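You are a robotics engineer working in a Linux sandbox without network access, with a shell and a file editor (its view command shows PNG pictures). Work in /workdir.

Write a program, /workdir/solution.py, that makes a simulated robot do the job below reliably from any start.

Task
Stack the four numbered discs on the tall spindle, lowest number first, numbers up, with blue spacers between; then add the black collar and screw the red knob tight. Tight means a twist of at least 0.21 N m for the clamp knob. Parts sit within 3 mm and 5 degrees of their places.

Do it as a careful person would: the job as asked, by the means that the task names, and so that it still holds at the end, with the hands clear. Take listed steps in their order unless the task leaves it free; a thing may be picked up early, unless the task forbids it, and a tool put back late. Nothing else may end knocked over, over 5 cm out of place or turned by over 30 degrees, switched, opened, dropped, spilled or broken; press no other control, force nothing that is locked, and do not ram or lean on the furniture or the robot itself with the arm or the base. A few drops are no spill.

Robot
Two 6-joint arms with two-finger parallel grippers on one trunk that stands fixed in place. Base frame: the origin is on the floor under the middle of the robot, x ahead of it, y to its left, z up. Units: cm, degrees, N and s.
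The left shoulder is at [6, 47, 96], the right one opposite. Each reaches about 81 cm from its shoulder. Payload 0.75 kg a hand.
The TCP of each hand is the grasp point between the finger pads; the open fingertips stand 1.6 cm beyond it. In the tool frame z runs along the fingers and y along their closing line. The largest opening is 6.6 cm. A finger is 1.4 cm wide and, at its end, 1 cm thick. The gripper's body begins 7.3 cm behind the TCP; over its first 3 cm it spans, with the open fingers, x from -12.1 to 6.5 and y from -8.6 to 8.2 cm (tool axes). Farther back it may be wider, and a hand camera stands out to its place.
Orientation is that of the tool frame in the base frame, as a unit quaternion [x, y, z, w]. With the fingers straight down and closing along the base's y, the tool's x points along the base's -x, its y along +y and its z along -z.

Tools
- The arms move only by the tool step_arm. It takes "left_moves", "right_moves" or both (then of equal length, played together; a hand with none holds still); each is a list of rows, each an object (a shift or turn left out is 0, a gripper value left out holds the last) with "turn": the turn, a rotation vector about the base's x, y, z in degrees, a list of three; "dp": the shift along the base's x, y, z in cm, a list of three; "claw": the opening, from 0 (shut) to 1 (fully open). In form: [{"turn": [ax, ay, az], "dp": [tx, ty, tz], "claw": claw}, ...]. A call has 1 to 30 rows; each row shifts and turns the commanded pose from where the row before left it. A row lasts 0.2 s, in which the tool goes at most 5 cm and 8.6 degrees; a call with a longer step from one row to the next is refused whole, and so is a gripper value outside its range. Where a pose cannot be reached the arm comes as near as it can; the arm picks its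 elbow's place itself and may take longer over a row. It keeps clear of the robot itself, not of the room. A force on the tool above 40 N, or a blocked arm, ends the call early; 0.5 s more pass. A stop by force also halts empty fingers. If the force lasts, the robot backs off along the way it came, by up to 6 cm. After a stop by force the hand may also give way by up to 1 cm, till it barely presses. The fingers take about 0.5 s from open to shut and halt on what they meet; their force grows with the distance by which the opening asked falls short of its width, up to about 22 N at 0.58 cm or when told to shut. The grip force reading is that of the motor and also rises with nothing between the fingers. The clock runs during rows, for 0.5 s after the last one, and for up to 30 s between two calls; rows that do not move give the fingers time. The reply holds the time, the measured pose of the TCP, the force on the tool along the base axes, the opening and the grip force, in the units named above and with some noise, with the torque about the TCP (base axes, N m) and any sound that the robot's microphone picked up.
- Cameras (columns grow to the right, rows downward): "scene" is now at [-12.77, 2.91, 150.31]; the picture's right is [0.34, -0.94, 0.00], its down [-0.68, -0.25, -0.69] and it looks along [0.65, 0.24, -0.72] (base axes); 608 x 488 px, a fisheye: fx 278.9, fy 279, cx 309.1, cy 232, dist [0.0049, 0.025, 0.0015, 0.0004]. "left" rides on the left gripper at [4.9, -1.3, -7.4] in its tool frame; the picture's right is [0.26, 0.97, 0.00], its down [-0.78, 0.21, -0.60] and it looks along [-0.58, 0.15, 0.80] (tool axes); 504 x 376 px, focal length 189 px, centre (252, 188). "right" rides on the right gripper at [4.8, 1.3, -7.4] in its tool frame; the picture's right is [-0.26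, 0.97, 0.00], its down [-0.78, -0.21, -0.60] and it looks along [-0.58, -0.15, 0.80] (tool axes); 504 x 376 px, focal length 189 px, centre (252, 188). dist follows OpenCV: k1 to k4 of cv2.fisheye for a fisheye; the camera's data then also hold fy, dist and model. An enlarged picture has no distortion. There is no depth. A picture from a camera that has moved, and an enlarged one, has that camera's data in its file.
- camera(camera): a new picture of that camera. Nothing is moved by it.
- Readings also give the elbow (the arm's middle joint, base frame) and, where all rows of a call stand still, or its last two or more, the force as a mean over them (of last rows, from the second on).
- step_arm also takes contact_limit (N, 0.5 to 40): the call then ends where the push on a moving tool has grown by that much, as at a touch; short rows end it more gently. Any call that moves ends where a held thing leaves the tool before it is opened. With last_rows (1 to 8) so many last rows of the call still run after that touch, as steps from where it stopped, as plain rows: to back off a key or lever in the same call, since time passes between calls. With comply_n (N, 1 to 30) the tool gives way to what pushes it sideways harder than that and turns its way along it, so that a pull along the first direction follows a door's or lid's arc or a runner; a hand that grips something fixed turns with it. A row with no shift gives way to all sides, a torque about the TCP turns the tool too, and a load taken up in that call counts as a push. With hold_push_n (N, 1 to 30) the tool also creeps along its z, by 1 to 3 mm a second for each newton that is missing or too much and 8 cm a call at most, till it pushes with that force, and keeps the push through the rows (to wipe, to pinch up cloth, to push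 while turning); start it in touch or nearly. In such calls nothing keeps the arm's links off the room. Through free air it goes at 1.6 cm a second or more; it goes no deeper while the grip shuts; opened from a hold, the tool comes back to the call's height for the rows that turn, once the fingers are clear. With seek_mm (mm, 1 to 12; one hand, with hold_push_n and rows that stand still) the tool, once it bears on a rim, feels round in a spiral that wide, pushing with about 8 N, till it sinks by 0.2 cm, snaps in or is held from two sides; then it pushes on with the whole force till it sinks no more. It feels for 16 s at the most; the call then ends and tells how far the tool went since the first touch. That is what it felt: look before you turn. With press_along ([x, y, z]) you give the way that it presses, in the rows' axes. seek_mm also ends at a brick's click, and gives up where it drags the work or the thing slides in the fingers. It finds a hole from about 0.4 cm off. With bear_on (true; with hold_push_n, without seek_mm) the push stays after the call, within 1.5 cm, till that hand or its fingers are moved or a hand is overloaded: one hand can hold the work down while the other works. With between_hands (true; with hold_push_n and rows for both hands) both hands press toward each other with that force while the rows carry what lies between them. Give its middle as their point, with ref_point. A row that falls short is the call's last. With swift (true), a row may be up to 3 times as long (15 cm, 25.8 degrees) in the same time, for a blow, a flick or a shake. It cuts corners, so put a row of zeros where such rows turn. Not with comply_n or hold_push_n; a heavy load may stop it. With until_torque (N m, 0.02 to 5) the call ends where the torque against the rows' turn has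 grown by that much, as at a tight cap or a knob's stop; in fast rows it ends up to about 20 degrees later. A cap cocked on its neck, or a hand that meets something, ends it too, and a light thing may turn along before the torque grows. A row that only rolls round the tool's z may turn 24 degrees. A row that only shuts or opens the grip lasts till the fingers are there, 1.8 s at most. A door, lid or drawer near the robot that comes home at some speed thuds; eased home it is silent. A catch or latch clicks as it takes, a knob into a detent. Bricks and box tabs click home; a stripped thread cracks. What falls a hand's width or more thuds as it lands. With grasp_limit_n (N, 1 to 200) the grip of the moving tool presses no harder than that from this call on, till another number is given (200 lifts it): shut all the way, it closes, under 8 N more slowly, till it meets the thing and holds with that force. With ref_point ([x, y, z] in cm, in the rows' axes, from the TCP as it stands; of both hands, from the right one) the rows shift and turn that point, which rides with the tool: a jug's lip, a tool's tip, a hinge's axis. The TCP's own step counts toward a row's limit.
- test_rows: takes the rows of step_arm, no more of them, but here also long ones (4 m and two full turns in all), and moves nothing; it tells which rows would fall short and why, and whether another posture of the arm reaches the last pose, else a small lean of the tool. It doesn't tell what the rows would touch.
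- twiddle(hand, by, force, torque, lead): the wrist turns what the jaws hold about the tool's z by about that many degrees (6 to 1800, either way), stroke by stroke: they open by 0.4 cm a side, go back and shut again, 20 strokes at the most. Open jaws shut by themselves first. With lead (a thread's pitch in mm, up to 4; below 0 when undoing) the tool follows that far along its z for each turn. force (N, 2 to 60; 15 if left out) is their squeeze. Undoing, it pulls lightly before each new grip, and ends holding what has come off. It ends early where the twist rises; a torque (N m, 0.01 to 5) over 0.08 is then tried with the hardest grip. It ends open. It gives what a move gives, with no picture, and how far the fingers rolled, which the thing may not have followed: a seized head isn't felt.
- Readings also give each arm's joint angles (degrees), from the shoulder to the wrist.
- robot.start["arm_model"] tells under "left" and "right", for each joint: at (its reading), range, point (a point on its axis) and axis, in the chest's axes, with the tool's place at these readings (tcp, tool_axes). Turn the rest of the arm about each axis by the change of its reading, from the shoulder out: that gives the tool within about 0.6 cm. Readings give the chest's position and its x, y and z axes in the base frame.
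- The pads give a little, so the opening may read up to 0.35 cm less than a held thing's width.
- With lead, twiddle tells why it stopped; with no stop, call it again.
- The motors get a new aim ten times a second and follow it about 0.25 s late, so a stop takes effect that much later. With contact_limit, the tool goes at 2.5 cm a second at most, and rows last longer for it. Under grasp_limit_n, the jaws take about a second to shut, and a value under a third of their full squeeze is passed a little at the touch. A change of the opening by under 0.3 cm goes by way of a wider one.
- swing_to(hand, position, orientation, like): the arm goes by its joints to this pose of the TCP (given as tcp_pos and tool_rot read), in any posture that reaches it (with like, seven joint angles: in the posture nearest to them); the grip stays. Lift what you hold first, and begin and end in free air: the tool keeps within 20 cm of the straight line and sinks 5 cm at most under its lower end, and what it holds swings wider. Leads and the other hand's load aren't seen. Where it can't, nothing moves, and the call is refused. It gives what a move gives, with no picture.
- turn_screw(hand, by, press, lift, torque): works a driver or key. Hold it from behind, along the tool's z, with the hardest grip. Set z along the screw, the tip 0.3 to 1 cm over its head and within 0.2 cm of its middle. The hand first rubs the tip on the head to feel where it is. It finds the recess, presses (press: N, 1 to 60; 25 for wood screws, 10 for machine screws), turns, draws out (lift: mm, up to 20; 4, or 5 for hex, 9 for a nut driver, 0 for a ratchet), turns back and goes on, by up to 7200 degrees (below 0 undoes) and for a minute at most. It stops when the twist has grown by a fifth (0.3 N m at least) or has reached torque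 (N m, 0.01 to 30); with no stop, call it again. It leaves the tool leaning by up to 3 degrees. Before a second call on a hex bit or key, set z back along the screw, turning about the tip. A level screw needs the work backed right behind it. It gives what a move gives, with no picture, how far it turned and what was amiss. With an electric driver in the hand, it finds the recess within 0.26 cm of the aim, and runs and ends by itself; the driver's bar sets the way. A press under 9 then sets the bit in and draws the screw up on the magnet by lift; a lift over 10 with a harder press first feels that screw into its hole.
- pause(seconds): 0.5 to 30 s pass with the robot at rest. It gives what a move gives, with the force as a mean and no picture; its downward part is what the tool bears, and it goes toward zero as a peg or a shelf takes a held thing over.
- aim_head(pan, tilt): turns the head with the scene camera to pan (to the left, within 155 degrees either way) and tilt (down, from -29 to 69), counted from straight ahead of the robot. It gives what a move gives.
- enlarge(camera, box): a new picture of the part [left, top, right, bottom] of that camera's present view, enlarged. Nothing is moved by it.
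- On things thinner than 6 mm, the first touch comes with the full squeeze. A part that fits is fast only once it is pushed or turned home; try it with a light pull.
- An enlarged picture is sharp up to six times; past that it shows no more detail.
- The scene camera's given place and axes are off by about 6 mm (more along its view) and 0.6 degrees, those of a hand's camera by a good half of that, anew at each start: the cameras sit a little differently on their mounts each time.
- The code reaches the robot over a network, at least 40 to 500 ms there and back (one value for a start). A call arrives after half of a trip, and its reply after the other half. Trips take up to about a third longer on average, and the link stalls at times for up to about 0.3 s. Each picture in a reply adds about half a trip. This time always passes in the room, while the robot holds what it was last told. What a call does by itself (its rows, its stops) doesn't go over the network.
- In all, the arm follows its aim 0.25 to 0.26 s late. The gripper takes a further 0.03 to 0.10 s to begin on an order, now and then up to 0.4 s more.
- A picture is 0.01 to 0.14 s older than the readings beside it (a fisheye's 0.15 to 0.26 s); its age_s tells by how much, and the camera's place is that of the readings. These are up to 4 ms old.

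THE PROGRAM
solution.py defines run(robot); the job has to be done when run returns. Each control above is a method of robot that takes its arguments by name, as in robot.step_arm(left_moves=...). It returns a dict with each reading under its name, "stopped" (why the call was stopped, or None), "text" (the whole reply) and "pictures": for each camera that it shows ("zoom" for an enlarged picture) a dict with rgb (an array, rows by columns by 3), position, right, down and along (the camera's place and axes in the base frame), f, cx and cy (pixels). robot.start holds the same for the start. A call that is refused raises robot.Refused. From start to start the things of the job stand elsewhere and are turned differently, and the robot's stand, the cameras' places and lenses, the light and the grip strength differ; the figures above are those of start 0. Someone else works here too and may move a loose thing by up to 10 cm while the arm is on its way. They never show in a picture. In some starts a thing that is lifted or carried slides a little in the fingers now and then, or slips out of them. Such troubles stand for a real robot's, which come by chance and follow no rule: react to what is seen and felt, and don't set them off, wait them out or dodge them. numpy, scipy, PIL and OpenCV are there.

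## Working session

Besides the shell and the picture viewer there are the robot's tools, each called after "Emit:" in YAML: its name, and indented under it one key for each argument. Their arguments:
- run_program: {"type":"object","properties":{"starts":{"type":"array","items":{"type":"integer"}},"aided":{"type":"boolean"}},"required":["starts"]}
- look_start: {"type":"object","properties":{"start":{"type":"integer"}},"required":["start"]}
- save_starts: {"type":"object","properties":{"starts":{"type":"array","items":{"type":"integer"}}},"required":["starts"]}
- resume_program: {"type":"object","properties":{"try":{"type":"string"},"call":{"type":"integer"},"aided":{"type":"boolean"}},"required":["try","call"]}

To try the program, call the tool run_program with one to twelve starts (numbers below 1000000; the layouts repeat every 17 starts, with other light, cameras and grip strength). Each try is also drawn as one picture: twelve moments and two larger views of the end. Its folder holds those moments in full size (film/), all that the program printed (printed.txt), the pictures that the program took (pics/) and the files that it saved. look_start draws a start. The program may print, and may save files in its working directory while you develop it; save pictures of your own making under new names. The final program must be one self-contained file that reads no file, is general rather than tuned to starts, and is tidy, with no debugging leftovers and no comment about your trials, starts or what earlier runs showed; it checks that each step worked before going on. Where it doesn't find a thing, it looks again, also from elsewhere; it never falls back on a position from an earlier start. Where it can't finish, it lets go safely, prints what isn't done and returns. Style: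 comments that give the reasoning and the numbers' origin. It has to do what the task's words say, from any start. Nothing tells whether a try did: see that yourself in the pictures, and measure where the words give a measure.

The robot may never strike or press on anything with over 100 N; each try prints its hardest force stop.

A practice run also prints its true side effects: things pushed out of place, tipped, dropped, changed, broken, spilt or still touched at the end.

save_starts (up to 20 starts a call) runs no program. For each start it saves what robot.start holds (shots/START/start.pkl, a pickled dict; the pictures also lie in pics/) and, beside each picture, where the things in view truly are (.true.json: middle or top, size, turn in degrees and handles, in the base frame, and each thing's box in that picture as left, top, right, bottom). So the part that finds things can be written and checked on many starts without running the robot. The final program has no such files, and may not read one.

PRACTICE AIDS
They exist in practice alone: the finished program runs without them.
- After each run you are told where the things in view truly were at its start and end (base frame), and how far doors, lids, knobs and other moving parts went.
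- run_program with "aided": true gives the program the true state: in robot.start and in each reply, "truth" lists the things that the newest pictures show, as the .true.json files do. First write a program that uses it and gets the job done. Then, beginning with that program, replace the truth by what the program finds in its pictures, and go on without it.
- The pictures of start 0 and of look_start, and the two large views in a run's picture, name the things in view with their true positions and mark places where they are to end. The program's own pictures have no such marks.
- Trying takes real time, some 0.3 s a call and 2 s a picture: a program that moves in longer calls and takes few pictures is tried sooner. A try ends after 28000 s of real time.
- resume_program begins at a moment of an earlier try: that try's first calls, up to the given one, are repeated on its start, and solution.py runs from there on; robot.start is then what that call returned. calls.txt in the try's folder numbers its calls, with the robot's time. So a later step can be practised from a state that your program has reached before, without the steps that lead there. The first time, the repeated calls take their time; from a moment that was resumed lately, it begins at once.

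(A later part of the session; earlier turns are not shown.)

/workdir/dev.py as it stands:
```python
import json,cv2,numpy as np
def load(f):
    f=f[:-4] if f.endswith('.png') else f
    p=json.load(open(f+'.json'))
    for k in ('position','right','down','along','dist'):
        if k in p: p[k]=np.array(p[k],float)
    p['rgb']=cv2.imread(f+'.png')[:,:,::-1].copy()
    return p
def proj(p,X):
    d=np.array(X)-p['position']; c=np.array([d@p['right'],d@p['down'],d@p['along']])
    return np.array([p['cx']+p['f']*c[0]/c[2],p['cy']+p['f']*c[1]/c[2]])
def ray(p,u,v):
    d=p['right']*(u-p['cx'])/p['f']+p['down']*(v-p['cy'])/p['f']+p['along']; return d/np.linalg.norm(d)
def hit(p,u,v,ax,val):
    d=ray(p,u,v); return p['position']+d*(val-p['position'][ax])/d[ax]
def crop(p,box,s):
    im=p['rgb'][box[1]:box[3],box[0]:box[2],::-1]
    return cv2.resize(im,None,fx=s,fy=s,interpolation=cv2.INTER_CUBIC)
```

```bash
cd /workdir
cat > loc.py <<'E'
import numpy as np, cv2
from scipy.spatial.transform import Rotation as Rot
from scipy.optimize import least_squares
def rot(v): return Rot.from_rotvec(np.radians(v)).as_matrix()
class View:
    def __init__(s,p):
        s.rgb=np.asarray(p['rgb']); s.C=np.array(p['position'],float)
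        s.R=Rot.from_matrix(np.c_[p['right'],p['down'],p['along']]).as_matrix()
        s.f,s.c=p['f'],np.array([p['cx'],p['cy']])-0.5
        s.g=cv2.GaussianBlur(s.rgb.astype(np.float32).mean(2),(0,0),0.7)
    def proj(s,X,R=None,C=None):
        q=(X-(s.C if C is None else C))@(s.R if R is None else R)
        return s.c+s.f*q[...,:2]/np.maximum(q[...,2:],1e-3)
def sample(img,uv):
    sh=uv.shape[:-1]; u=np.clip(uv,-9,9999).reshape(-1,sh[-1],2).astype(np.float32)
    return cv2.remap(img,u,None,cv2.INTER_LINEAR,borderMode=cv2.BORDER_CONSTANT,borderValue=np.nan).reshape(sh)
def locate(v,x0,y0,y1,dbg=False):
    xs=x0+5*np.arange(-2,3); ys=np.arange(y0,y1,2.0)
    P=np.array([[x,y,80] for x in xs for y in ys])
    tri=np.stack([P,P+[1.1,0,0],P-[1.1,0,0]])
    g=np.log(cv2.GaussianBlur(v.g,(0,0),1.0)+10)
    best=np.zeros(3)
    for span,step in ((8,1.0),(1,0.33)):
        a=np.arange(-span,span+.01,step); cand=best+np.stack(np.meshgrid(a,a,a),-1).reshape(-1,3)
        Rs=rot(cand)@v.R
        q=np.einsum('tpi,nij->tnpj',tri-v.C,Rs,optimize=True)
        s=sample(g,v.c+v.f*q[...,:2]/np.maximum(q[...,2:],1e-3))
        sc=np.nansum(np.clip(np.minimum(s[1],s[2])-s[0],0,0.5),1)
        best=cand[np.argmax(sc)]
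    x=np.r_[best,0,0,0]
    P=np.array([[xx,y,80] for xx in xs for y in np.arange(y0,y1,0.5)])
    for rng in (0.8,0.5,0.4):
        R,C=rot(x[:3])@v.R,v.C+x[3:]
        t=np.arange(-rng-1,rng+1.001,0.05)
        uv=v.proj(P[:,None]+t[:,None]*[1,0,0],R,C)
        s=sample(v.g,uv)
        d=np.gradient(np.log(s+10),axis=1)
        k=8
        pair=np.minimum(-d[:,:-2*k],d[:,2*k:]); pair[:,np.abs(t[k:-k])>rng]=-1
        ok=np.isfinite(pair).all(1); pair[~ok]=0
        i=pair.argmax(1)+k; n=np.arange(len(P))
        # centre of the dark band from half-level crossings
        w=i[:,None]+np.arange(-14,15); w=np.clip(w,0,len(t)-1); prof=s[n[:,None],w]
        lo=prof.min(1); hl,hr=prof[:,0],prof[:,-1]
        ok&=(np.minimum(hl,hr)>1.35*lo+5)&(np.abs(hl-hr)<0.25*np.maximum(hl,hr))
        dark=np.clip((np.minimum(hl,hr)[:,None]*0.85-prof)/((np.minimum(hl,hr)*0.85-lo)[:,None]*0.6+1e-6),0,1)
        tc=(dark*t[w]).sum(1)/(dark.sum(1)+1e-9)
        M=v.proj(P+tc[:,None]*[1,0,0],R,C)[ok]; Q=P[ok]
        def res(x):
            R,C=rot(x[:3])@v.R,v.C+x[3:]
            n=np.cross(Q-C,[0,1,0])@R; 
            e=(n[:,:2]*(M-v.c)).sum(1)+n[:,2]*v.f
            return np.r_[e/np.hypot(n[:,0],n[:,1])/0.3,x[:3]/4,x[3:]/1.0]
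        r=least_squares(res,x,loss='cauchy'); x=r.x
    e=r.fun[:-6]*0.3
    cov=np.linalg.inv(r.jac.T@r.jac)
    if dbg: return x,(np.abs(e)<0.6).sum(),np.median(np.abs(e)),np.sqrt(np.diag(cov)),M
    return x
if __name__=='__main__':
    import pickle,json,time
    np.set_printoptions(precision=2,suppress=True,linewidth=150)
    for s in range(17):
        d=pickle.load(open(f'shots/{s}/start.pkl','rb'))
        th=[t for c in ('scene','left','right') for t in json.load(open(f'shots/{s}/pics/000_{c}.true.json'))['things'] if 'disc' in t['name']]
        x=min(t['centre'][0] for t in th); y=min(t['centre'][1] for t in th)
        for h in('left','right'):
            v=View(d['pictures'][h]); t=time.time()
            r=locate(v,x+5.5,y-70,y+20,True); print(s,h[0],r[0],r[1],round(r[2],2),r[3],round(time.time()-t,1))
E
python3 loc.py 2>&1 | grep -v Warn
```

```text
0 l [ 2.68 -3.16 -1.35  1.17  0.   -0.53] 206 0.06 [0.17 0.53 0.05 0.33 1.   0.36] 0.7
0 r [ 0.24  0.04  0.99 -0.04  0.    0.29] 447 0.05 [0.09 0.24 0.03 0.12 1.   0.17] 0.4
1 l [ 2.26 -0.2   2.28  0.13  0.   -0.3 ] 25 0.04 [1.9  1.34 0.55 0.96 1.   1.06] 0.4
1 r [-0.06 -4.55 -3.12 -0.35  0.   -0.63] 532 0.06 [0.06 0.19 0.02 0.13 1.   0.08] 0.4
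2 l [ 2.57 -0.38 -1.24  0.62  0.   -0.54] 229 0.07 [0.09 0.27 0.03 0.17 1.   0.1 ] 0.3
2 r [0.61 3.75 1.37 0.37 0.   0.41] 502 0.07 [0.05 0.19 0.01 0.12 1.   0.08] 0.5
3 l [-0.36  1.48  1.75  0.36  0.    0.47] 156 0.07 [0.2  0.53 0.09 0.26 1.   0.41] 0.4
3 r [-1.35 -3.51  1.55 -0.35  0.   -0.24] 420 0.05 [0.12 0.36 0.05 0.2  1.   0.28] 0.3
4 l [ 1.7   3.53 -0.38  1.75  0.    0.23] 126 0.07 [0.3  0.51 0.11 0.27 1.   0.34] 0.4
4 r [-2.92 -0.    0.55  0.63  0.   -0.5 ] 524 0.07 [0.06 0.19 0.02 0.11 1.   0.1 ] 0.4
5 l [-1.69  2.12 -2.31 -0.78  0.    1.55] 126 0.06 [0.34 0.74 0.2  0.29 1.   0.71] 0.4
5 r [ 2.09  0.5   2.23 -0.17  0.    1.13] 340 0.04 [0.16 0.51 0.06 0.28 1.   0.41] 0.5
6 l [ 2.98 -1.35 -4.21  0.66  0.    0.28] 161 0.08 [0.17 0.48 0.07 0.24 1.   0.33] 0.4
6 r [-2.03  1.2   1.13  0.61  0.    0.  ] 238 0.06 [0.15 0.36 0.06 0.18 1.   0.27] 0.4
7 l [-1.65 -1.24 -3.02 -0.94  0.   -0.08] 301 0.05 [0.08 0.21 0.02 0.13 1.   0.08] 0.3
7 r [ 0.45 -1.87  2.01  0.16  0.   -0.96] 582 0.07 [0.04 0.17 0.01 0.1  1.   0.08] 0.4
8 l [0.19 0.43 3.03 0.04 0.   0.14] 272 0.06 [0.1  0.27 0.04 0.17 1.   0.14] 0.6
8 r [-1.11  0.51 -2.71  0.23  0.    0.29] 488 0.07 [0.07 0.21 0.03 0.12 1.   0.13] 0.3
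9 l [ 1.43 -0.06 -0.67  0.43  0.   -0.08] 207 0.08 [0.11 0.32 0.04 0.19 1.   0.17] 0.3
9 r [ 1.85  0.5   1.84 -0.71  0.    1.08] 463 0.09 [0.07 0.26 0.03 0.15 1.   0.16] 0.4
10 l [-5.18  3.    1.83 -0.75  0.    0.65] 199 0.05 [0.14 0.29 0.05 0.19 1.   0.12] 0.4
10 r [-0.72 -1.61 -2.6   0.17  0.   -0.46] 559 0.08 [0.05 0.19 0.02 0.11 1.   0.1 ] 0.4
11 l [ 3.68  2.63 -2.25  1.24  0.    0.17] 207 0.06 [0.12 0.31 0.04 0.21 1.   0.08] 0.3
11 r [ 2.82  0.8   1.47 -0.16  0.    0.32] 626 0.08 [0.04 0.14 0.01 0.1  1.   0.04] 0.3
12 l [ 2.59 -1.43 -2.23  0.08  0.   -0.13] 248 0.07 [0.12 0.25 0.04 0.16 1.   0.08] 0.3
12 r [-0.64 -0.56  4.59  0.05  0.   -0.21] 631 0.08 [0.04 0.13 0.01 0.09 1.   0.03] 0.3
13 l [-1.22  2.49 -1.35 -0.03  0.    1.24] 124 0.05 [0.27 0.99 0.16 0.41 1.   0.9 ] 0.3
13 r [ 0.13 -2.75  3.78 -0.09  0.    0.07] 266 0.06 [0.2  0.64 0.1  0.26 1.   0.56] 0.3
14 l [-3.65  1.1   3.81  0.07  0.    0.14] 298 0.06 [0.1  0.22 0.03 0.15 1.   0.06] 0.3
14 r [-2.23  0.81  1.75  0.28  0.    0.12] 654 0.06 [0.04 0.15 0.01 0.1  1.   0.06] 0.4
15 l [-3.23  1.57 -0.85 -0.35  0.    0.63] 218 0.08 [0.13 0.47 0.06 0.27 1.   0.28] 0.3
15 r [-0.2  -0.18 -2.53  0.59  0.   -0.35] 468 0.08 [0.07 0.21 0.02 0.12 1.   0.12] 0.3
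16 l [-0.24  1.66  1.51 -0.09  0.    0.34] 256 0.05 [0.09 0.26 0.04 0.15 1.   0.13] 0.3
16 r [ 0.29 -0.27 -0.8  -0.56  0.   -0.32] 607 0.06 [0.04 0.17 0.01 0.1  1.   0.08] 0.3
```

```bash
cd /workdir; cat loc.py | sed '/^if __name__/,$d' > base_exp.py; cat >> base_exp.py <<'E'
np.set_printoptions(precision=2,suppress=True,linewidth=170)
def frame(z,y):
    z=np.array(z,float);z/=np.linalg.norm(z);y=np.array(y,float);y-=z*(y@z);y/=np.linalg.norm(y)
    return Rot.from_matrix(np.c_[np.cross(y,z),y,z])
E
cat base_exp.py > solution.py; cat >> solution.py <<'E'
def run(robot):
    def show(tag,r,h,loc=False):
        p=np.array(r[h+'_tcp_pos']); R=Rot.from_quat(r[h+'_tool_rot'])
        s=f"{tag:16s} t{r['time_s']:.1f} {p} rot{np.degrees((R*show.R.inv()).as_rotvec())} F{np.array(r[h+'_contact_force'])}"
        if loc:
            v=View(robot.camera(camera=h)['pictures'][h]); x=locate(v,45.3,-50,32,True)
            t=v.C+x[0][3:]+rot(x[0][:3])@(p-v.C)
            s+=f" err{x[0][:3]} dtcp{(t-p)[[0,2]]} n{x[1]}"
        print(s)
    def sw(h,p,R):
        show.R=R
        try:
            r=robot.swing_to(hand=h,position=list(p),orientation=list(R.as_quat())); show('swing'+str(p),r,h,True)
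        except robot.Refused as e: print('REF',e)
    def st(h,dp,n=1,loc=False,z=0):
        r=robot.step_arm(**{h+'_moves':[{'dp':list(np.array(dp)/n)}]*n+[{}]*z}); show(str(dp),r,h,loc)
    h='right'
    sw(h,[40,-20,96],frame([0,0,-1],[0,1,0]))
    for i in range(3): st(h,[0,0,0])
    for d in ([0.1,0,0],[-0.1,0,0],[0,0.1,0],[0,-0.1,0],[0,0,0.1],[0,0,-0.1]):
        for i in range(6): st(h,d,loc=i in(2,5) and d[1]==0)
    st(h,[0,0,-8],8,True); st(h,[0,0,0]);st(h,[0,0,8],8,True);st(h,[0,0,0])
    sw(h,[40,-20,96],frame([0,0,-1],[1,0,0]))
    sw(h,[40,-20,96],frame([0,0,-1],[-1,0,0]))
    sw(h,[35,-40,90],frame([0,0,-1],[0,1,0]))
    sw(h,[42,-8,99],frame([0,0,-1],[0,1,0]))
    sw(h,[42,-8,99],frame([0.3,0.3,-1],[-1,1,0]))
    sw(h,[35,-35,110],frame([0,0,-1],[0,1,0]))
    h='left'
    sw(h,[40,14,98],frame([0,0,-1],[1,0,0]))
    sw(h,[40,16,98],frame([0,-0.5,-1],[1,0,0]))
    sw(h,[41,4,103],frame([0.3,-1,0],[0,0,-1]))
E
```

```text
(no output)
```

Emit:
run_program:
  starts: [0]
  aided: true

```text
start 0: the program ran to its end; ended at 68 s after 73 calls; force stops 0; side effects: none; picture: runs/005_start0/film.png
truly, at the start (base frame, cm): numbered disc middle [51.8, 13.3, 85.8], turned -90.0 degrees; spacer middle [49.9, -6.2, 80.9], turned -114.0 degrees; numbered disc middle [39.8, 26.8, 85.8], turned -90.0 degrees; spacer middle [50.5, -12.6, 80.9], turned 120.0 degrees; numbered disc middle [39.8, 13.3, 85.8], turned -90.0 degrees; spacer middle [40.4, -24.7, 80.9], turned 47.0 degrees; numbered disc middle [51.8, 26.8, 85.8], turned -90.0 degrees; clamp knob middle [50.2, -23.0, 81.0], turned 146.0 degrees
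truly, at the end (base frame, cm): numbered disc middle [51.8, 13.3, 85.8], turned -90.0 degrees; spacer middle [49.9, -6.2, 80.9], turned -114.0 degrees; numbered disc middle [39.8, 26.8, 85.8], turned -90.0 degrees; spacer middle [50.5, -12.6, 80.9], turned 120.0 degrees; numbered disc middle [39.8, 13.3, 85.8], turned -90.0 degrees; spacer middle [40.4, -24.7, 80.9], turned 47.0 degrees; numbered disc middle [51.8, 26.8, 85.8], turned -90.0 degrees; clamp knob middle [50.2, -23.0, 81.0], turned 146.0 degrees; green button middle [70.9, -41.2, 86.1], slid to -0.0 (shut 0.0, open 0.4); red button middle [70.8, -44.2, 86.1], slid to -0.0 (shut 0.0, open 0.4)
truly, parts that move: green button slides from 0 (shut) to 4 (open) mm: -0 at the start, -0 to -0 on the way, -0 at the end; red button slides from 0 (shut) to 4 (open) mm: -0 at the start, -0 to -0 on the way, -0 at the end
20.04  94.71] rot[-1.49  1.6   0.  ] F[ 2.3  2.3 -3.7]
[0, 0, 0.1]      t30.7 [ 39.77 -20.1   94.72] rot[-1.72  1.83  0.  ] F[-1.2 -0.7 -5.6]
[0, 0, 0.1]      t31.5 [ 39.77 -20.1   94.75] rot[-1.72  1.83  0.  ] F[-0.5  0.6 -4.5] err[ 0.36 -0.06  1.03] dtcp[-0.13  0.24] n323
[0, 0, -0.1]     t32.8 [ 39.82 -20.11  94.81] rot[-1.72  1.83  0.  ] F[ 0.8  0.8 -4.4]
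[0, 0, -0.1]     t33.6 [ 39.83 -20.1   94.84] rot[-1.6   1.72  0.  ] F[ 1.5  1.  -3.3]
[0, 0, -0.1]     t34.5 [ 39.85 -20.02  94.82] rot[-1.37  1.6   0.  ] F[7.2 6.7 0.8] err[ 0.31 -0.07  1.03] dtcp[-0.13  0.23] n327
[0, 0, -0.1]     t35.9 [ 39.89 -19.95  94.83] rot[-1.15  1.49  0.  ] F[7.  6.6 1.6]
[0, 0, -0.1]     t36.7 [ 39.95 -19.99  94.82] rot[-1.15  1.37  0.11] F[8.1 6.5 2.5]
[0, 0, -0.1]     t37.5 [ 39.96 -19.99  94.78] rot[-1.15  1.26  0.11] F[8.  6.7 2.4] err[ 0.34 -0.07  1.03] dtcp[-0.1  0.2] n321
[0, 0, -8]       t40.4 [ 39.95 -20.05  87.84] rot[-0.34  0.34  0.  ] F[1.  2.  4.3] err[ 0.25 -0.02  1.03] dtcp[-0.1   0.21] n261
[0, 0, 0]        t41.8 [ 39.91 -20.07  87.76] rot[-0.34  0.34  0.  ] F[0.8 1.5 4.3]
[0, 0, 8]        t44.0 [ 39.64 -20.25  93.9 ] rot[-1.72  2.18  0.11] F[-0.4 -0.5 -7.2] err[ 0.31 -0.06  1.02] dtcp[-0.08  0.21] n317
[0, 0, 0]        t45.3 [ 39.68 -20.23  94.  ] rot[-1.72  2.18  0.11] F[-0.3  0.3 -6.2]
swing[40, -20, 96] t47.2 [ 39.72 -20.22  94.22] rot[-1.7   2.03  0.16] F[ 0.   0.7 -4. ] err[-0.21 -0.37  1.1 ] dtcp[-0.3   0.18] n255
swing[40, -20, 96] t50.9 [ 39.81 -20.19  94.34] rot[-1.46  1.78 -0.32] F[-0.6 -0.6 -4.8] err[0.12 0.46 0.88] dtcp[0.06 0.19] n360
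swing[35, -40, 90] t53.1 [ 34.9  -39.94  89.25] rot[-0.46  1.6   0.46] F[ 9.9  2.9 -0.3] err[0.24 0.1  1.04] dtcp[-0.05  0.21] n212
swing[42, -8, 99] t56.1 [42.04 -8.25 98.22] rot[-0.69  0.57  0.  ] F[-13.8 -16.2  -6.2] err[ 0.34 -0.05  1.  ] dtcp[-0.12  0.28] n410
swing[42, -8, 99] t58.1 [42.12 -8.09 96.72] rot[-1.9   1.92 -0.36] F[10.8 11.2  2.3] err[-0.1  -0.06  0.91] dtcp[-0.05  0.18] n240
swing[35, -35, 110] t60.3 [ 35.43 -34.69 109.19] rot[-0.8   1.15  0.46] F[8.6 4.3 4. ] err[ 0.15 -0.14  0.97] dtcp[-0.16  0.17] n414
swing[40, 14, 98] t62.8 [39.52 14.13 97.45] rot[0.89 0.89 0.  ] F[-12.3  10.8  -3.7] err[ 2.57 -3.43 -3.24] dtcp[ 0.62 -0.82] n537
swing[40, 16, 98] t64.7 [39.93 15.97 96.24] rot[ 1.58  1.75 -0.33] F[11.9 -9.   1.1] err[ 3.21 -3.21 -3.7 ] dtcp[ 0.2  -0.84] n291
swing[41, 4, 103] t68.2 [ 41.06   4.07 102.85] rot[ 0.37 -0.27 -0.28] F[ 1.7 -0.9  4.8] err[ 3.95 -2.92 -3.14] dtcp[-0.85 -1.31] n403
```

```bash
cd /workdir; grep -v -i warn runs/005_start0/printed.txt
```

```text
swing[40, -20, 96] t1.6 [ 39.85 -19.88  94.38] rot[-1.6   1.83  0.  ] F[11.7  8.5  0. ] err[ 0.32 -0.05  1.01] dtcp[-0.11  0.21] n324
[0, 0, 0]        t3.0 [ 39.86 -19.9   94.36] rot[-1.6   1.83  0.  ] F[10.   9.5  0.5]
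[0, 0, 0]        t3.8 [ 39.85 -19.92  94.36] rot[-1.6   1.83  0.  ] F[9.1 9.  0. ]
[0, 0, 0]        t4.5 [ 39.85 -19.93  94.36] rot[-1.6   1.83  0.  ] F[9.2 8.7 0.8]
[0.1, 0, 0]      t5.3 [ 39.85 -19.95  94.37] rot[-1.6   1.83  0.  ] F[ 2.5  2.9 -3. ]
[0.1, 0, 0]      t6.1 [ 39.87 -19.97  94.39] rot[-1.6   1.72  0.  ] F[ 4.2  3.1 -1.5]
[0.1, 0, 0]      t6.9 [ 39.94 -20.03  94.42] rot[-1.6   1.72  0.  ] F[-1.2  0.8 -4.5] err[ 0.35 -0.08  1.  ] dtcp[-0.11  0.19] n321
[0.1, 0, 0]      t8.2 [ 40.03 -20.09  94.47] rot[-1.49  1.6   0.11] F[-4.5 -2.7 -4.3]
[0.1, 0, 0]      t9.0 [ 40.13 -20.1   94.57] rot[-1.37  1.49  0.11] F[-4.4 -2.8 -5.4]
[0.1, 0, 0]      t9.8 [ 40.32 -20.03  94.76] rot[-1.15  1.26  0.11] F[-7.  -4.1 -4.5] err[ 0.34 -0.09  1.03] dtcp[-0.12  0.22] n329
[-0.1, 0, 0]     t11.3 [ 40.34 -20.05  94.83] rot[-1.15  1.15  0.11] F[ 0.1 -0.3 -1.8]
[-0.1, 0, 0]     t12.1 [ 40.34 -20.05  94.84] rot[-1.15  1.15  0.11] F[ 3.8  2.7 -1. ]
[-0.1, 0, 0]     t12.8 [ 40.33 -20.05  94.84] rot[-1.26  1.15  0.11] F[7.6 6.9 1.3] err[ 0.31 -0.09  1.02] dtcp[-0.12  0.22] n328
[-0.1, 0, 0]     t14.3 [ 40.3  -20.06  94.82] rot[-1.26  1.15  0.11] F[8.5 6.6 1.8]
[-0.1, 0, 0]     t15.2 [ 40.19 -20.11  94.68] rot[-1.37  1.49  0.11] F[10.2  7.3  1. ]
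[-0.1, 0, 0]     t16.0 [ 40.1  -20.09  94.65] rot[-1.37  1.49  0.11] F[10.2  7.4  1.2] err[ 0.34 -0.05  1.03] dtcp[-0.11  0.2 ] n321
[0, 0.1, 0]      t17.3 [ 39.97 -20.11  94.55] rot[-1.49  1.6   0.  ] F[ 7.4  4.9 -0.6]
[0, 0.1, 0]      t18.1 [ 39.95 -20.08  94.56] rot[-1.49  1.6   0.  ] F[ 2.2  0.9 -1.2]
[0, 0.1, 0]      t18.9 [ 39.92 -20.    94.58] rot[-1.49  1.6   0.  ] F[ 3.   1.9 -2.2]
[0, 0.1, 0]      t19.7 [ 39.87 -19.94  94.58] rot[-1.49  1.49  0.  ] F[-2.4 -3.1 -3.9]
[0, 0.1, 0]      t20.5 [ 39.84 -19.86  94.63] rot[-1.37  1.49  0.  ] F[-4.3 -3.7 -4.4]
[0, 0.1, 0]      t21.3 [ 39.82 -19.79  94.66] rot[-1.37  1.49  0.  ] F[-3.9 -3.9 -4.3]
[0, -0.1, 0]     t22.1 [ 39.83 -19.78  94.69] rot[-1.37  1.37  0.  ] F[-3.1 -4.  -4.2]
[0, -0.1, 0]     t23.1 [ 39.85 -19.76  94.7 ] rot[-1.37  1.37  0.  ] F[-3.1 -2.7 -5.1]
[0, -0.1, 0]     t23.8 [ 39.86 -19.76  94.71] rot[-1.37  1.37  0.  ] F[ 3.2  3.8 -1. ]
[0, -0.1, 0]     t24.6 [ 39.87 -19.78  94.72] rot[-1.26  1.37  0.  ] F[4.1 3.9 0.9]
[0, -0.1, 0]     t25.4 [ 39.86 -19.88  94.67] rot[-1.37  1.37  0.  ] F[8.9 8.7 0.5]
[0, -0.1, 0]     t26.2 [ 39.88 -19.97  94.65] rot[-1.37  1.49  0.  ] F[8.9 7.5 0.8]
[0, 0, 0.1]      t27.0 [ 39.87 -19.99  94.64] rot[-1.49  1.49  0.  ] F[9.4 9.1 0.6]
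[0, 0, 0.1]      t27.8 [ 39.86 -20.    94.66] rot[-1.49  1.49  0.  ] F[ 1.4  1.1 -2.9]
[0, 0, 0.1]      t28.6 [ 39.81 -20.03  94.68] rot[-1.6  1.6  0. ] F[ 1.6  1.6 -3.7] err[ 0.33 -0.05  1.02] dtcp[-0.13  0.23] n322
[0, 0, 0.1]      t29.9 [ 39.82 -20.04  94.71] rot[-1.49  1.6   0.  ] F[ 2.3  2.3 -3.7]
[0, 0, 0.1]      t30.7 [ 39.77 -20.1   94.72] rot[-1.72  1.83  0.  ] F[-1.2 -0.7 -5.6]
[0, 0, 0.1]      t31.5 [ 39.77 -20.1   94.75] rot[-1.72  1.83  0.  ] F[-0.5  0.6 -4.5] err[ 0.36 -0.06  1.03] dtcp[-0.13  0.24] n323
[0, 0, -0.1]     t32.8 [ 39.82 -20.11  94.81] rot[-1.72  1.83  0.  ] F[ 0.8  0.8 -4.4]
[0, 0, -0.1]     t33.6 [ 39.83 -20.1   94.84] rot[-1.6   1.72  0.  ] F[ 1.5  1.  -3.3]
[0, 0, -0.1]     t34.5 [ 39.85 -20.02  94.82] rot[-1.37  1.6   0.  ] F[7.2 6.7 0.8] err[ 0.31 -0.07  1.03] dtcp[-0.13  0.23] n327
[0, 0, -0.1]     t35.9 [ 39.89 -19.95  94.83] rot[-1.15  1.49  0.  ] F[7.  6.6 1.6]
[0, 0, -0.1]     t36.7 [ 39.95 -19.99  94.82] rot[-1.15  1.37  0.11] F[8.1 6.5 2.5]
[0, 0, -0.1]     t37.5 [ 39.96 -19.99  94.78] rot[-1.15  1.26  0.11] F[8.  6.7 2.4] err[ 0.34 -0.07  1.03] dtcp[-0.1  0.2] n321
[0, 0, -8]       t40.4 [ 39.95 -20.05  87.84] rot[-0.34  0.34  0.  ] F[1.  2.  4.3] err[ 0.25 -0.02  1.03] dtcp[-0.1   0.21] n261
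[0, 0, 0]        t41.8 [ 39.91 -20.07  87.76] rot[-0.34  0.34  0.  ] F[0.8 1.5 4.3]
[0, 0, 8]        t44.0 [ 39.64 -20.25  93.9 ] rot[-1.72  2.18  0.11] F[-0.4 -0.5 -7.2] err[ 0.31 -0.06  1.02] dtcp[-0.08  0.21] n317
[0, 0, 0]        t45.3 [ 39.68 -20.23  94.  ] rot[-1.72  2.18  0.11] F[-0.3  0.3 -6.2]
swing[40, -20, 96] t47.2 [ 39.72 -20.22  94.22] rot[-1.7   2.03  0.16] F[ 0.   0.7 -4. ] err[-0.21 -0.37  1.1 ] dtcp[-0.3   0.18] n255
swing[40, -20, 96] t50.9 [ 39.81 -20.19  94.34] rot[-1.46  1.78 -0.32] F[-0.6 -0.6 -4.8] err[0.12 0.46 0.88] dtcp[0.06 0.19] n360
swing[35, -40, 90] t53.1 [ 34.9  -39.94  89.25] rot[-0.46  1.6   0.46] F[ 9.9  2.9 -0.3] err[0.24 0.1  1.04] dtcp[-0.05  0.21] n212
swing[42, -8, 99] t56.1 [42.04 -8.25 98.22] rot[-0.69  0.57  0.  ] F[-13.8 -16.2  -6.2] err[ 0.34 -0.05  1.  ] dtcp[-0.12  0.28] n410
swing[42, -8, 99] t58.1 [42.12 -8.09 96.72] rot[-1.9   1.92 -0.36] F[10.8 11.2  2.3] err[-0.1  -0.06  0.91] dtcp[-0.05  0.18] n240
swing[35, -35, 110] t60.3 [ 35.43 -34.69 109.19] rot[-0.8   1.15  0.46] F[8.6 4.3 4. ] err[ 0.15 -0.14  0.97] dtcp[-0.16  0.17] n414
swing[40, 14, 98] t62.8 [39.52 14.13 97.45] rot[0.89 0.89 0.  ] F[-12.3  10.8  -3.7] err[ 2.57 -3.43 -3.24] dtcp[ 0.62 -0.82] n537
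swing[40, 16, 98] t64.7 [39.93 15.97 96.24] rot[ 1.58  1.75 -0.33] F[11.9 -9.   1.1] err[ 3.21 -3.21 -3.7 ] dtcp[ 0.2  -0.84] n291
swing[41, 4, 103] t68.2 [ 41.06   4.07 102.85] rot[ 0.37 -0.27 -0.28] F[ 1.7 -0.9  4.8] err[ 3.95 -2.92 -3.14] dtcp[-0.85 -1.31] n403
```

```bash
cd /workdir
cat > kin.py <<'E'
UPPER,BEND,FORE,HAND=30.59,11.31,30.0,20.0
def rx(a): c,s=np.cos(np.radians(a)),np.sin(np.radians(a)); return np.array([[1,0,0],[0,c,-s],[0,s,c]])
def ry(a): c,s=np.cos(np.radians(a)),np.sin(np.radians(a)); return np.array([[c,0,s],[0,1,0],[-s,0,c]])
def rz(a): c,s=np.cos(np.radians(a)),np.sin(np.radians(a)); return np.array([[c,-s,0],[s,c,0],[0,0,1]])
def fk(q,side):
    m=-side
    B=rz(m*q[0]); e=np.array([6,47*side,96.])+B@ry(q[1]+BEND)@[0,0,UPPER]
    F=B@ry(q[1]+q[2]); w=e+F@[0,0,FORE]
    R=F@rz(m*q[3])@ry(q[4])@rz(m*q[5])
    return w+R[:,2]*HAND,R
def ik(p,R,side,near):
    m=-side
    w=p-R[:,2]*HAND-[6,47*side,96.]; d=np.linalg.norm(w)
    if d>=UPPER+FORE: return None
    az=np.degrees(np.arctan2(w[1],w[0]))
    a=np.degrees(np.arccos((UPPER**2+d*d-FORE**2)/(2*UPPER*d))); b=np.degrees(np.arccos((d*d-UPPER**2-FORE**2)/(2*UPPER*FORE)))
    q1=np.degrees(np.arccos(w[2]/d))-a-BEND; q2=b+BEND
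    M=(rz(az)@ry(q1+q2)).T@R
    t=np.degrees([np.arctan2(M[1,2],M[0,2]),np.arccos(np.clip(M[2,2],-1,1)),np.arctan2(M[2,1],-M[2,0])])
    c=[np.array([m*az,q1,q2,m*t[0],t[1],m*t[2]]),np.array([m*az,q1,q2,m*t[0]+180,-t[1],m*t[2]+180])]
    c=[near+(x-near+180)%360-180 for x in c]
    return min(c,key=lambda x:np.abs(x-near).sum())
E
cat > t.py <<'E'
import numpy as np,pickle
from scipy.spatial.transform import Rotation as Rot
exec(open('kin.py').read())
np.set_printoptions(precision=2,suppress=True)
for s in (0,1,5):
    d=pickle.load(open(f'shots/{s}/start.pkl','rb'))
    for h,side in(('left',1),('right',-1)):
        q=np.delete(d['arm_model'][h]['at'],2); p,R=fk(q,side); Rm=Rot.from_quat(d[h+'_tool_rot']).as_matrix()
        print(p-d[h+'_tcp_pos'],np.degrees(Rot.from_matrix(R@Rm.T).as_rotvec()),ik(np.array(d[h+'_tcp_pos']),Rm,side,q)-q)
q=np.array([50.1, 6.8, 109.7, -43.8, -34.0, 37.6]);p,R=fk(q,1);print(p,Rot.from_matrix(R).as_quat(),'want [35.14, 0.03, 111.6] [0.424, 0.568, -0.416, 0.569]')
E
python3 t.py
```

```text
[-0.   -0.05 -0.04] [-0.02  0.09  0.  ] [-0.02 -0.08  0.01 -0.09  0.02 -0.05]
[ 0.    0.03 -0.04] [0.   0.05 0.04] [-0.   -0.07  0.04 -0.05  0.01  0.03]
[ 0.04  0.02 -0.02] [ 0.    0.12 -0.05] [ 0.03 -0.16  0.14  0.   -0.1   0.09]
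[ 0.03  0.05 -0.02] [0.05 0.04 0.03] [ 0.02 -0.1   0.08 -0.07  0.02  0.03]
[ 0.01 -0.04 -0.05] [0.05 0.03 0.01] [-0.01 -0.13  0.09  0.   -0.02 -0.02]
[ 0.02  0.03 -0.03] [0.06 0.09 0.  ] [ 0.04 -0.07  0.03 -0.11  0.02  0.01]
[ 35.21  -0.   111.51] [ 0.43  0.57 -0.41  0.57] want [35.14, 0.03, 111.6] [0.424, 0.568, -0.416, 0.569]
```

```bash
cd /workdir; sed -i 's/30.59,11.31/30.585,11.23/' kin.py; cat kin.py >> base_exp.py; cat base_exp.py > solution.py; cat >> solution.py <<'E'
import pickle
def run(robot):
    H={'left':1,'right':-1}; cmd={}; qc={}; log=[]
    def meas(r,h):
        q=np.delete(r[h+'_joint angles'],2)
        return ik(np.array(r[h+'_tcp_pos']),Rot.from_quat(r[h+'_tool_rot']).as_matrix(),H[h],q)
    def go(dq,tag,n=1):
        mv={}
        for h in H:
            mv[h+'_moves']=[]
            for i in range(n):
                qc[h]=qc[h]+np.array(dq)/n; p,R=fk(qc[h],H[h]); p0,R0=cmd[h]
                mv[h+'_moves'].append({'dp':list(p-p0),'turn':list(np.degrees(Rot.from_matrix(R@R0.T).as_rotvec()))}); cmd[h]=(p,R)
        r=robot.step_arm(**mv)
        log.append((tag,r['time_s'],{h:(qc[h].copy(),meas(r,h),r[h+'_contact_force'],r[h+'_moment']) for h in H}))
    for k,poses in enumerate([{'left':([41,4,103],frame([0.3,-1,0],[0,0,-1])),'right':([38,-25,98],frame([0,0,-1],[0,1,0]))},
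                   {'left':([40,25,104],frame([0,-0.4,-1],[1,0,0])),'right':([45,-12,101],frame([0.1,0.1,-1],[-1,1,0]))}]):
        for h,(p,R) in poses.items():
            r=robot.swing_to(hand=h,position=p,orientation=list(R.as_quat())); cmd[h]=(np.array(p,float),R.as_matrix())
            qc[h]=ik(*cmd[h],H[h],np.delete(r[h+'_joint angles'],2))
        s=np.array([1,-1,1,1,1,1])*0.25
        for i in range(8): go(s,k)
        for i in range(16): go(-s,k)
        for i in range(16): go(s,k)
        for i in range(3): go(s*0,k)
        go(-s*16,k,8)
        for i in range(3): go(s*0,k)
        go(s*16,k,8)
        for i in range(3): go(s*0,k)
    pickle.dump(log,open('log.pkl','wb'))
E
```

```text
(no output)
```

Emit:
run_program:
  starts: [0,3]

```text
start 0: the program ran to its end; ended at 97 s after 106 calls; force stops 0; side effects: none; picture: runs/006_start0/film.png
truly, at the start (base frame, cm): numbered disc middle [51.8, 13.3, 85.8], turned -90.0 degrees; spacer middle [49.9, -6.2, 80.9], turned -114.0 degrees; numbered disc middle [39.8, 26.8, 85.8], turned -90.0 degrees; spacer middle [50.5, -12.6, 80.9], turned 120.0 degrees; numbered disc middle [39.8, 13.3, 85.8], turned -90.0 degrees; spacer middle [40.4, -24.7, 80.9], turned 47.0 degrees; numbered disc middle [51.8, 26.8, 85.8], turned -90.0 degrees; clamp knob middle [50.2, -23.0, 81.0], turned 146.0 degrees
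truly, at the end (base frame, cm): numbered disc middle [51.8, 13.3, 85.8], turned -90.0 degrees; spacer middle [49.9, -6.2, 80.9], turned -114.0 degrees; numbered disc middle [39.8, 26.8, 85.8], turned -90.0 degrees; spacer middle [50.5, -12.6, 80.9], turned 120.0 degrees; numbered disc middle [39.8, 13.3, 85.8], turned -90.0 degrees; spacer middle [40.4, -24.7, 80.9], turned 47.0 degrees; numbered disc middle [51.8, 26.8, 85.8], turned -90.0 degrees; clamp collar middle [58.5, 14.5, 80.6], turned -54.0 degrees; clamp knob middle [50.2, -23.0, 81.0], turned 146.0 degrees

start 3: the program ran to its end; ended at 117 s after 106 calls; force stops 0; side effects: none; picture: runs/006_start3/film.png
truly, at the start (base frame, cm): numbered disc middle [51.8, -1.7, 85.8], turned -90.0 degrees; spacer middle [38.5, -24.5, 80.9], turned -90.0 degrees; numbered disc middle [39.8, 11.8, 85.8], turned -90.0 degrees; spacer middle [37.4, -34.6, 80.9], turned -178.0 degrees; numbered disc middle [39.8, -1.7, 85.8], turned -90.0 degrees; spacer middle [37.3, -45.3, 80.9], turned -31.0 degrees; numbered disc middle [51.8, 11.8, 85.8], turned -90.0 degrees; clamp collar middle [53.4, -29.3, 80.6], turned 59.0 degrees; clamp knob middle [37.7, -12.7, 81.0], turned 172.0 degrees
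truly, at the end (base frame, cm): numbered disc middle [51.8, -1.7, 85.8], turned -90.0 degrees; spacer middle [38.5, -24.5, 80.9], turned -90.0 degrees; numbered disc middle [39.8, 11.8, 85.8], turned -90.0 degrees; spacer middle [37.4, -34.6, 80.9], turned -178.0 degrees; numbered disc middle [39.8, -1.7, 85.8], turned -90.0 degrees; spacer middle [37.3, -45.3, 80.9], turned -31.0 degrees; numbered disc middle [51.8, 11.8, 85.8], turned -90.0 degrees; clamp collar middle [53.4, -29.3, 80.6], turned 59.0 degrees; clamp knob middle [37.7, -12.7, 81.0], turned 172.0 degrees
```

```bash
cd /workdir; ls runs runs/006*; python3 -c "import matplotlib; print(matplotlib.__version__)"
```

```text
runs:
002_start1
003_start0
004_start0
005_start0
006_start0
006_start3

runs/006_start0:
calls.txt
film
film.png
log.pkl
pics
printed.txt
solution.py

runs/006_start3:
calls.txt
film
film.png
log.pkl
pics
printed.txt
solution.py
Traceback (most recent call last):
  File "<string>", line 1, in <module>
    import matplotlib; print(matplotlib.__version__)
    ^^^^^^^^^^^^^^^^^
ModuleNotFoundError: No module named 'matplotlib'
```

```bash
cd /workdir; cat > t.py <<'E'
import pickle,numpy as np,cv2
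W,Hh=250,140
M=np.full((8*Hh,6*W,3),255,np.uint8); row=0
for s in (0,3):
    L=pickle.load(open(f'runs/006_start{s}/log.pkl','rb'))
    for k in (0,1):
        for h in('left','right'):
            qc=np.array([l[2][h][0] for l in L if l[0]==k]); q=np.array([l[2][h][1] for l in L if l[0]==k])
            e=qc-q
            for j in range(6):
                y0=row*Hh+Hh//2
                cv2.line(M,(j*W,y0),(j*W+W-10,y0),(180,180,180))
                for g in(-1,1): cv2.line(M,(j*W,y0-g*30),(j*W+W-10,y0-g*30),(230,230,230))
                pts=np.c_[j*W+np.arange(len(e))*4.6,y0-e[:,j]*30].astype(np.int32)
                cv2.polylines(M,[pts],False,(200,0,0))
                cv2.putText(M,f'{s} {k} {h[0]} j{j} {e[:,j].min():.2f} {e[:,j].max():.2f}',(j*W,row*Hh+12),0,0.4,(0,0,0))
            row+=1
cv2.imwrite('pics/m.png',M)
E
python3 t.py
```

```text
(no output)
```

View /workdir/pics/m.png

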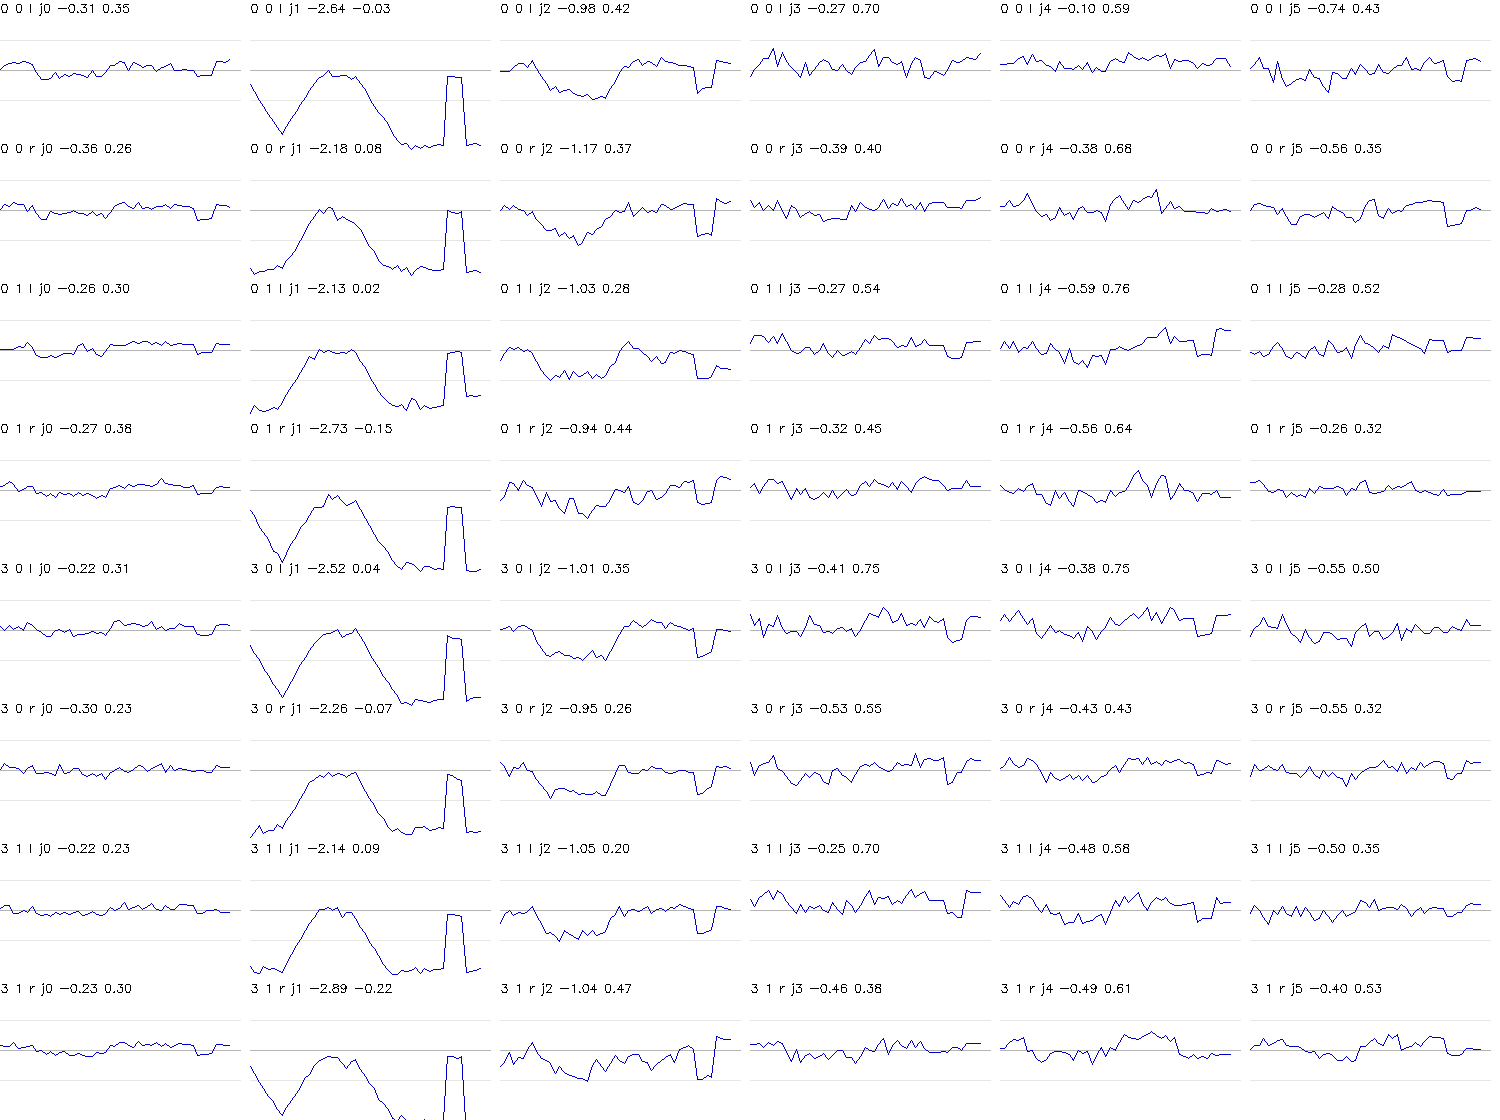

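```bash
cd /workdir
cat > t.py <<'E'
from dev import *
def fproj(p,X):
    d=X-p['position']; c=np.stack([d@p['right'],d@p['down'],d@p['along']],-1)
    r=np.hypot(c[...,0],c[...,1]); th=np.arctan2(r,c[...,2]); k=p['dist']
    td=th*(1+k[0]*th**2+k[1]*th**4+k[2]*th**6+k[3]*th**8)
    return np.stack([p['cx']+p['f']*td*c[...,0]/r,p['cy']+p['fy']*td*c[...,1]/r],-1)
p=load('runs/003_start0/pics/003_scene')
out=[]
for z in (80,83.3):
    xs=np.arange(110,0,-.2); ys=np.arange(70,-80,-.2)
    X=np.stack(np.broadcast_arrays(xs[:,None]-2,ys[None]+.3,z),-1)
    im=cv2.remap(p['rgb'][:,:,::-1],fproj(p,X).astype(np.float32),None,cv2.INTER_CUBIC)
    for x in range(10,110,10): cv2.putText(im,f'-{x}',(0,int((110-x)*5)+4),0,.4,(0,255,255))
    for y in range(-70,70,10): cv2.putText(im,f'|{y}',(int((70-y)*5),12),0,.4,(0,255,255))
    out.append(im)
cv2.imwrite('pics/m.png',np.hstack(out))
E
python3 t.py
```

```text
(no output)
```

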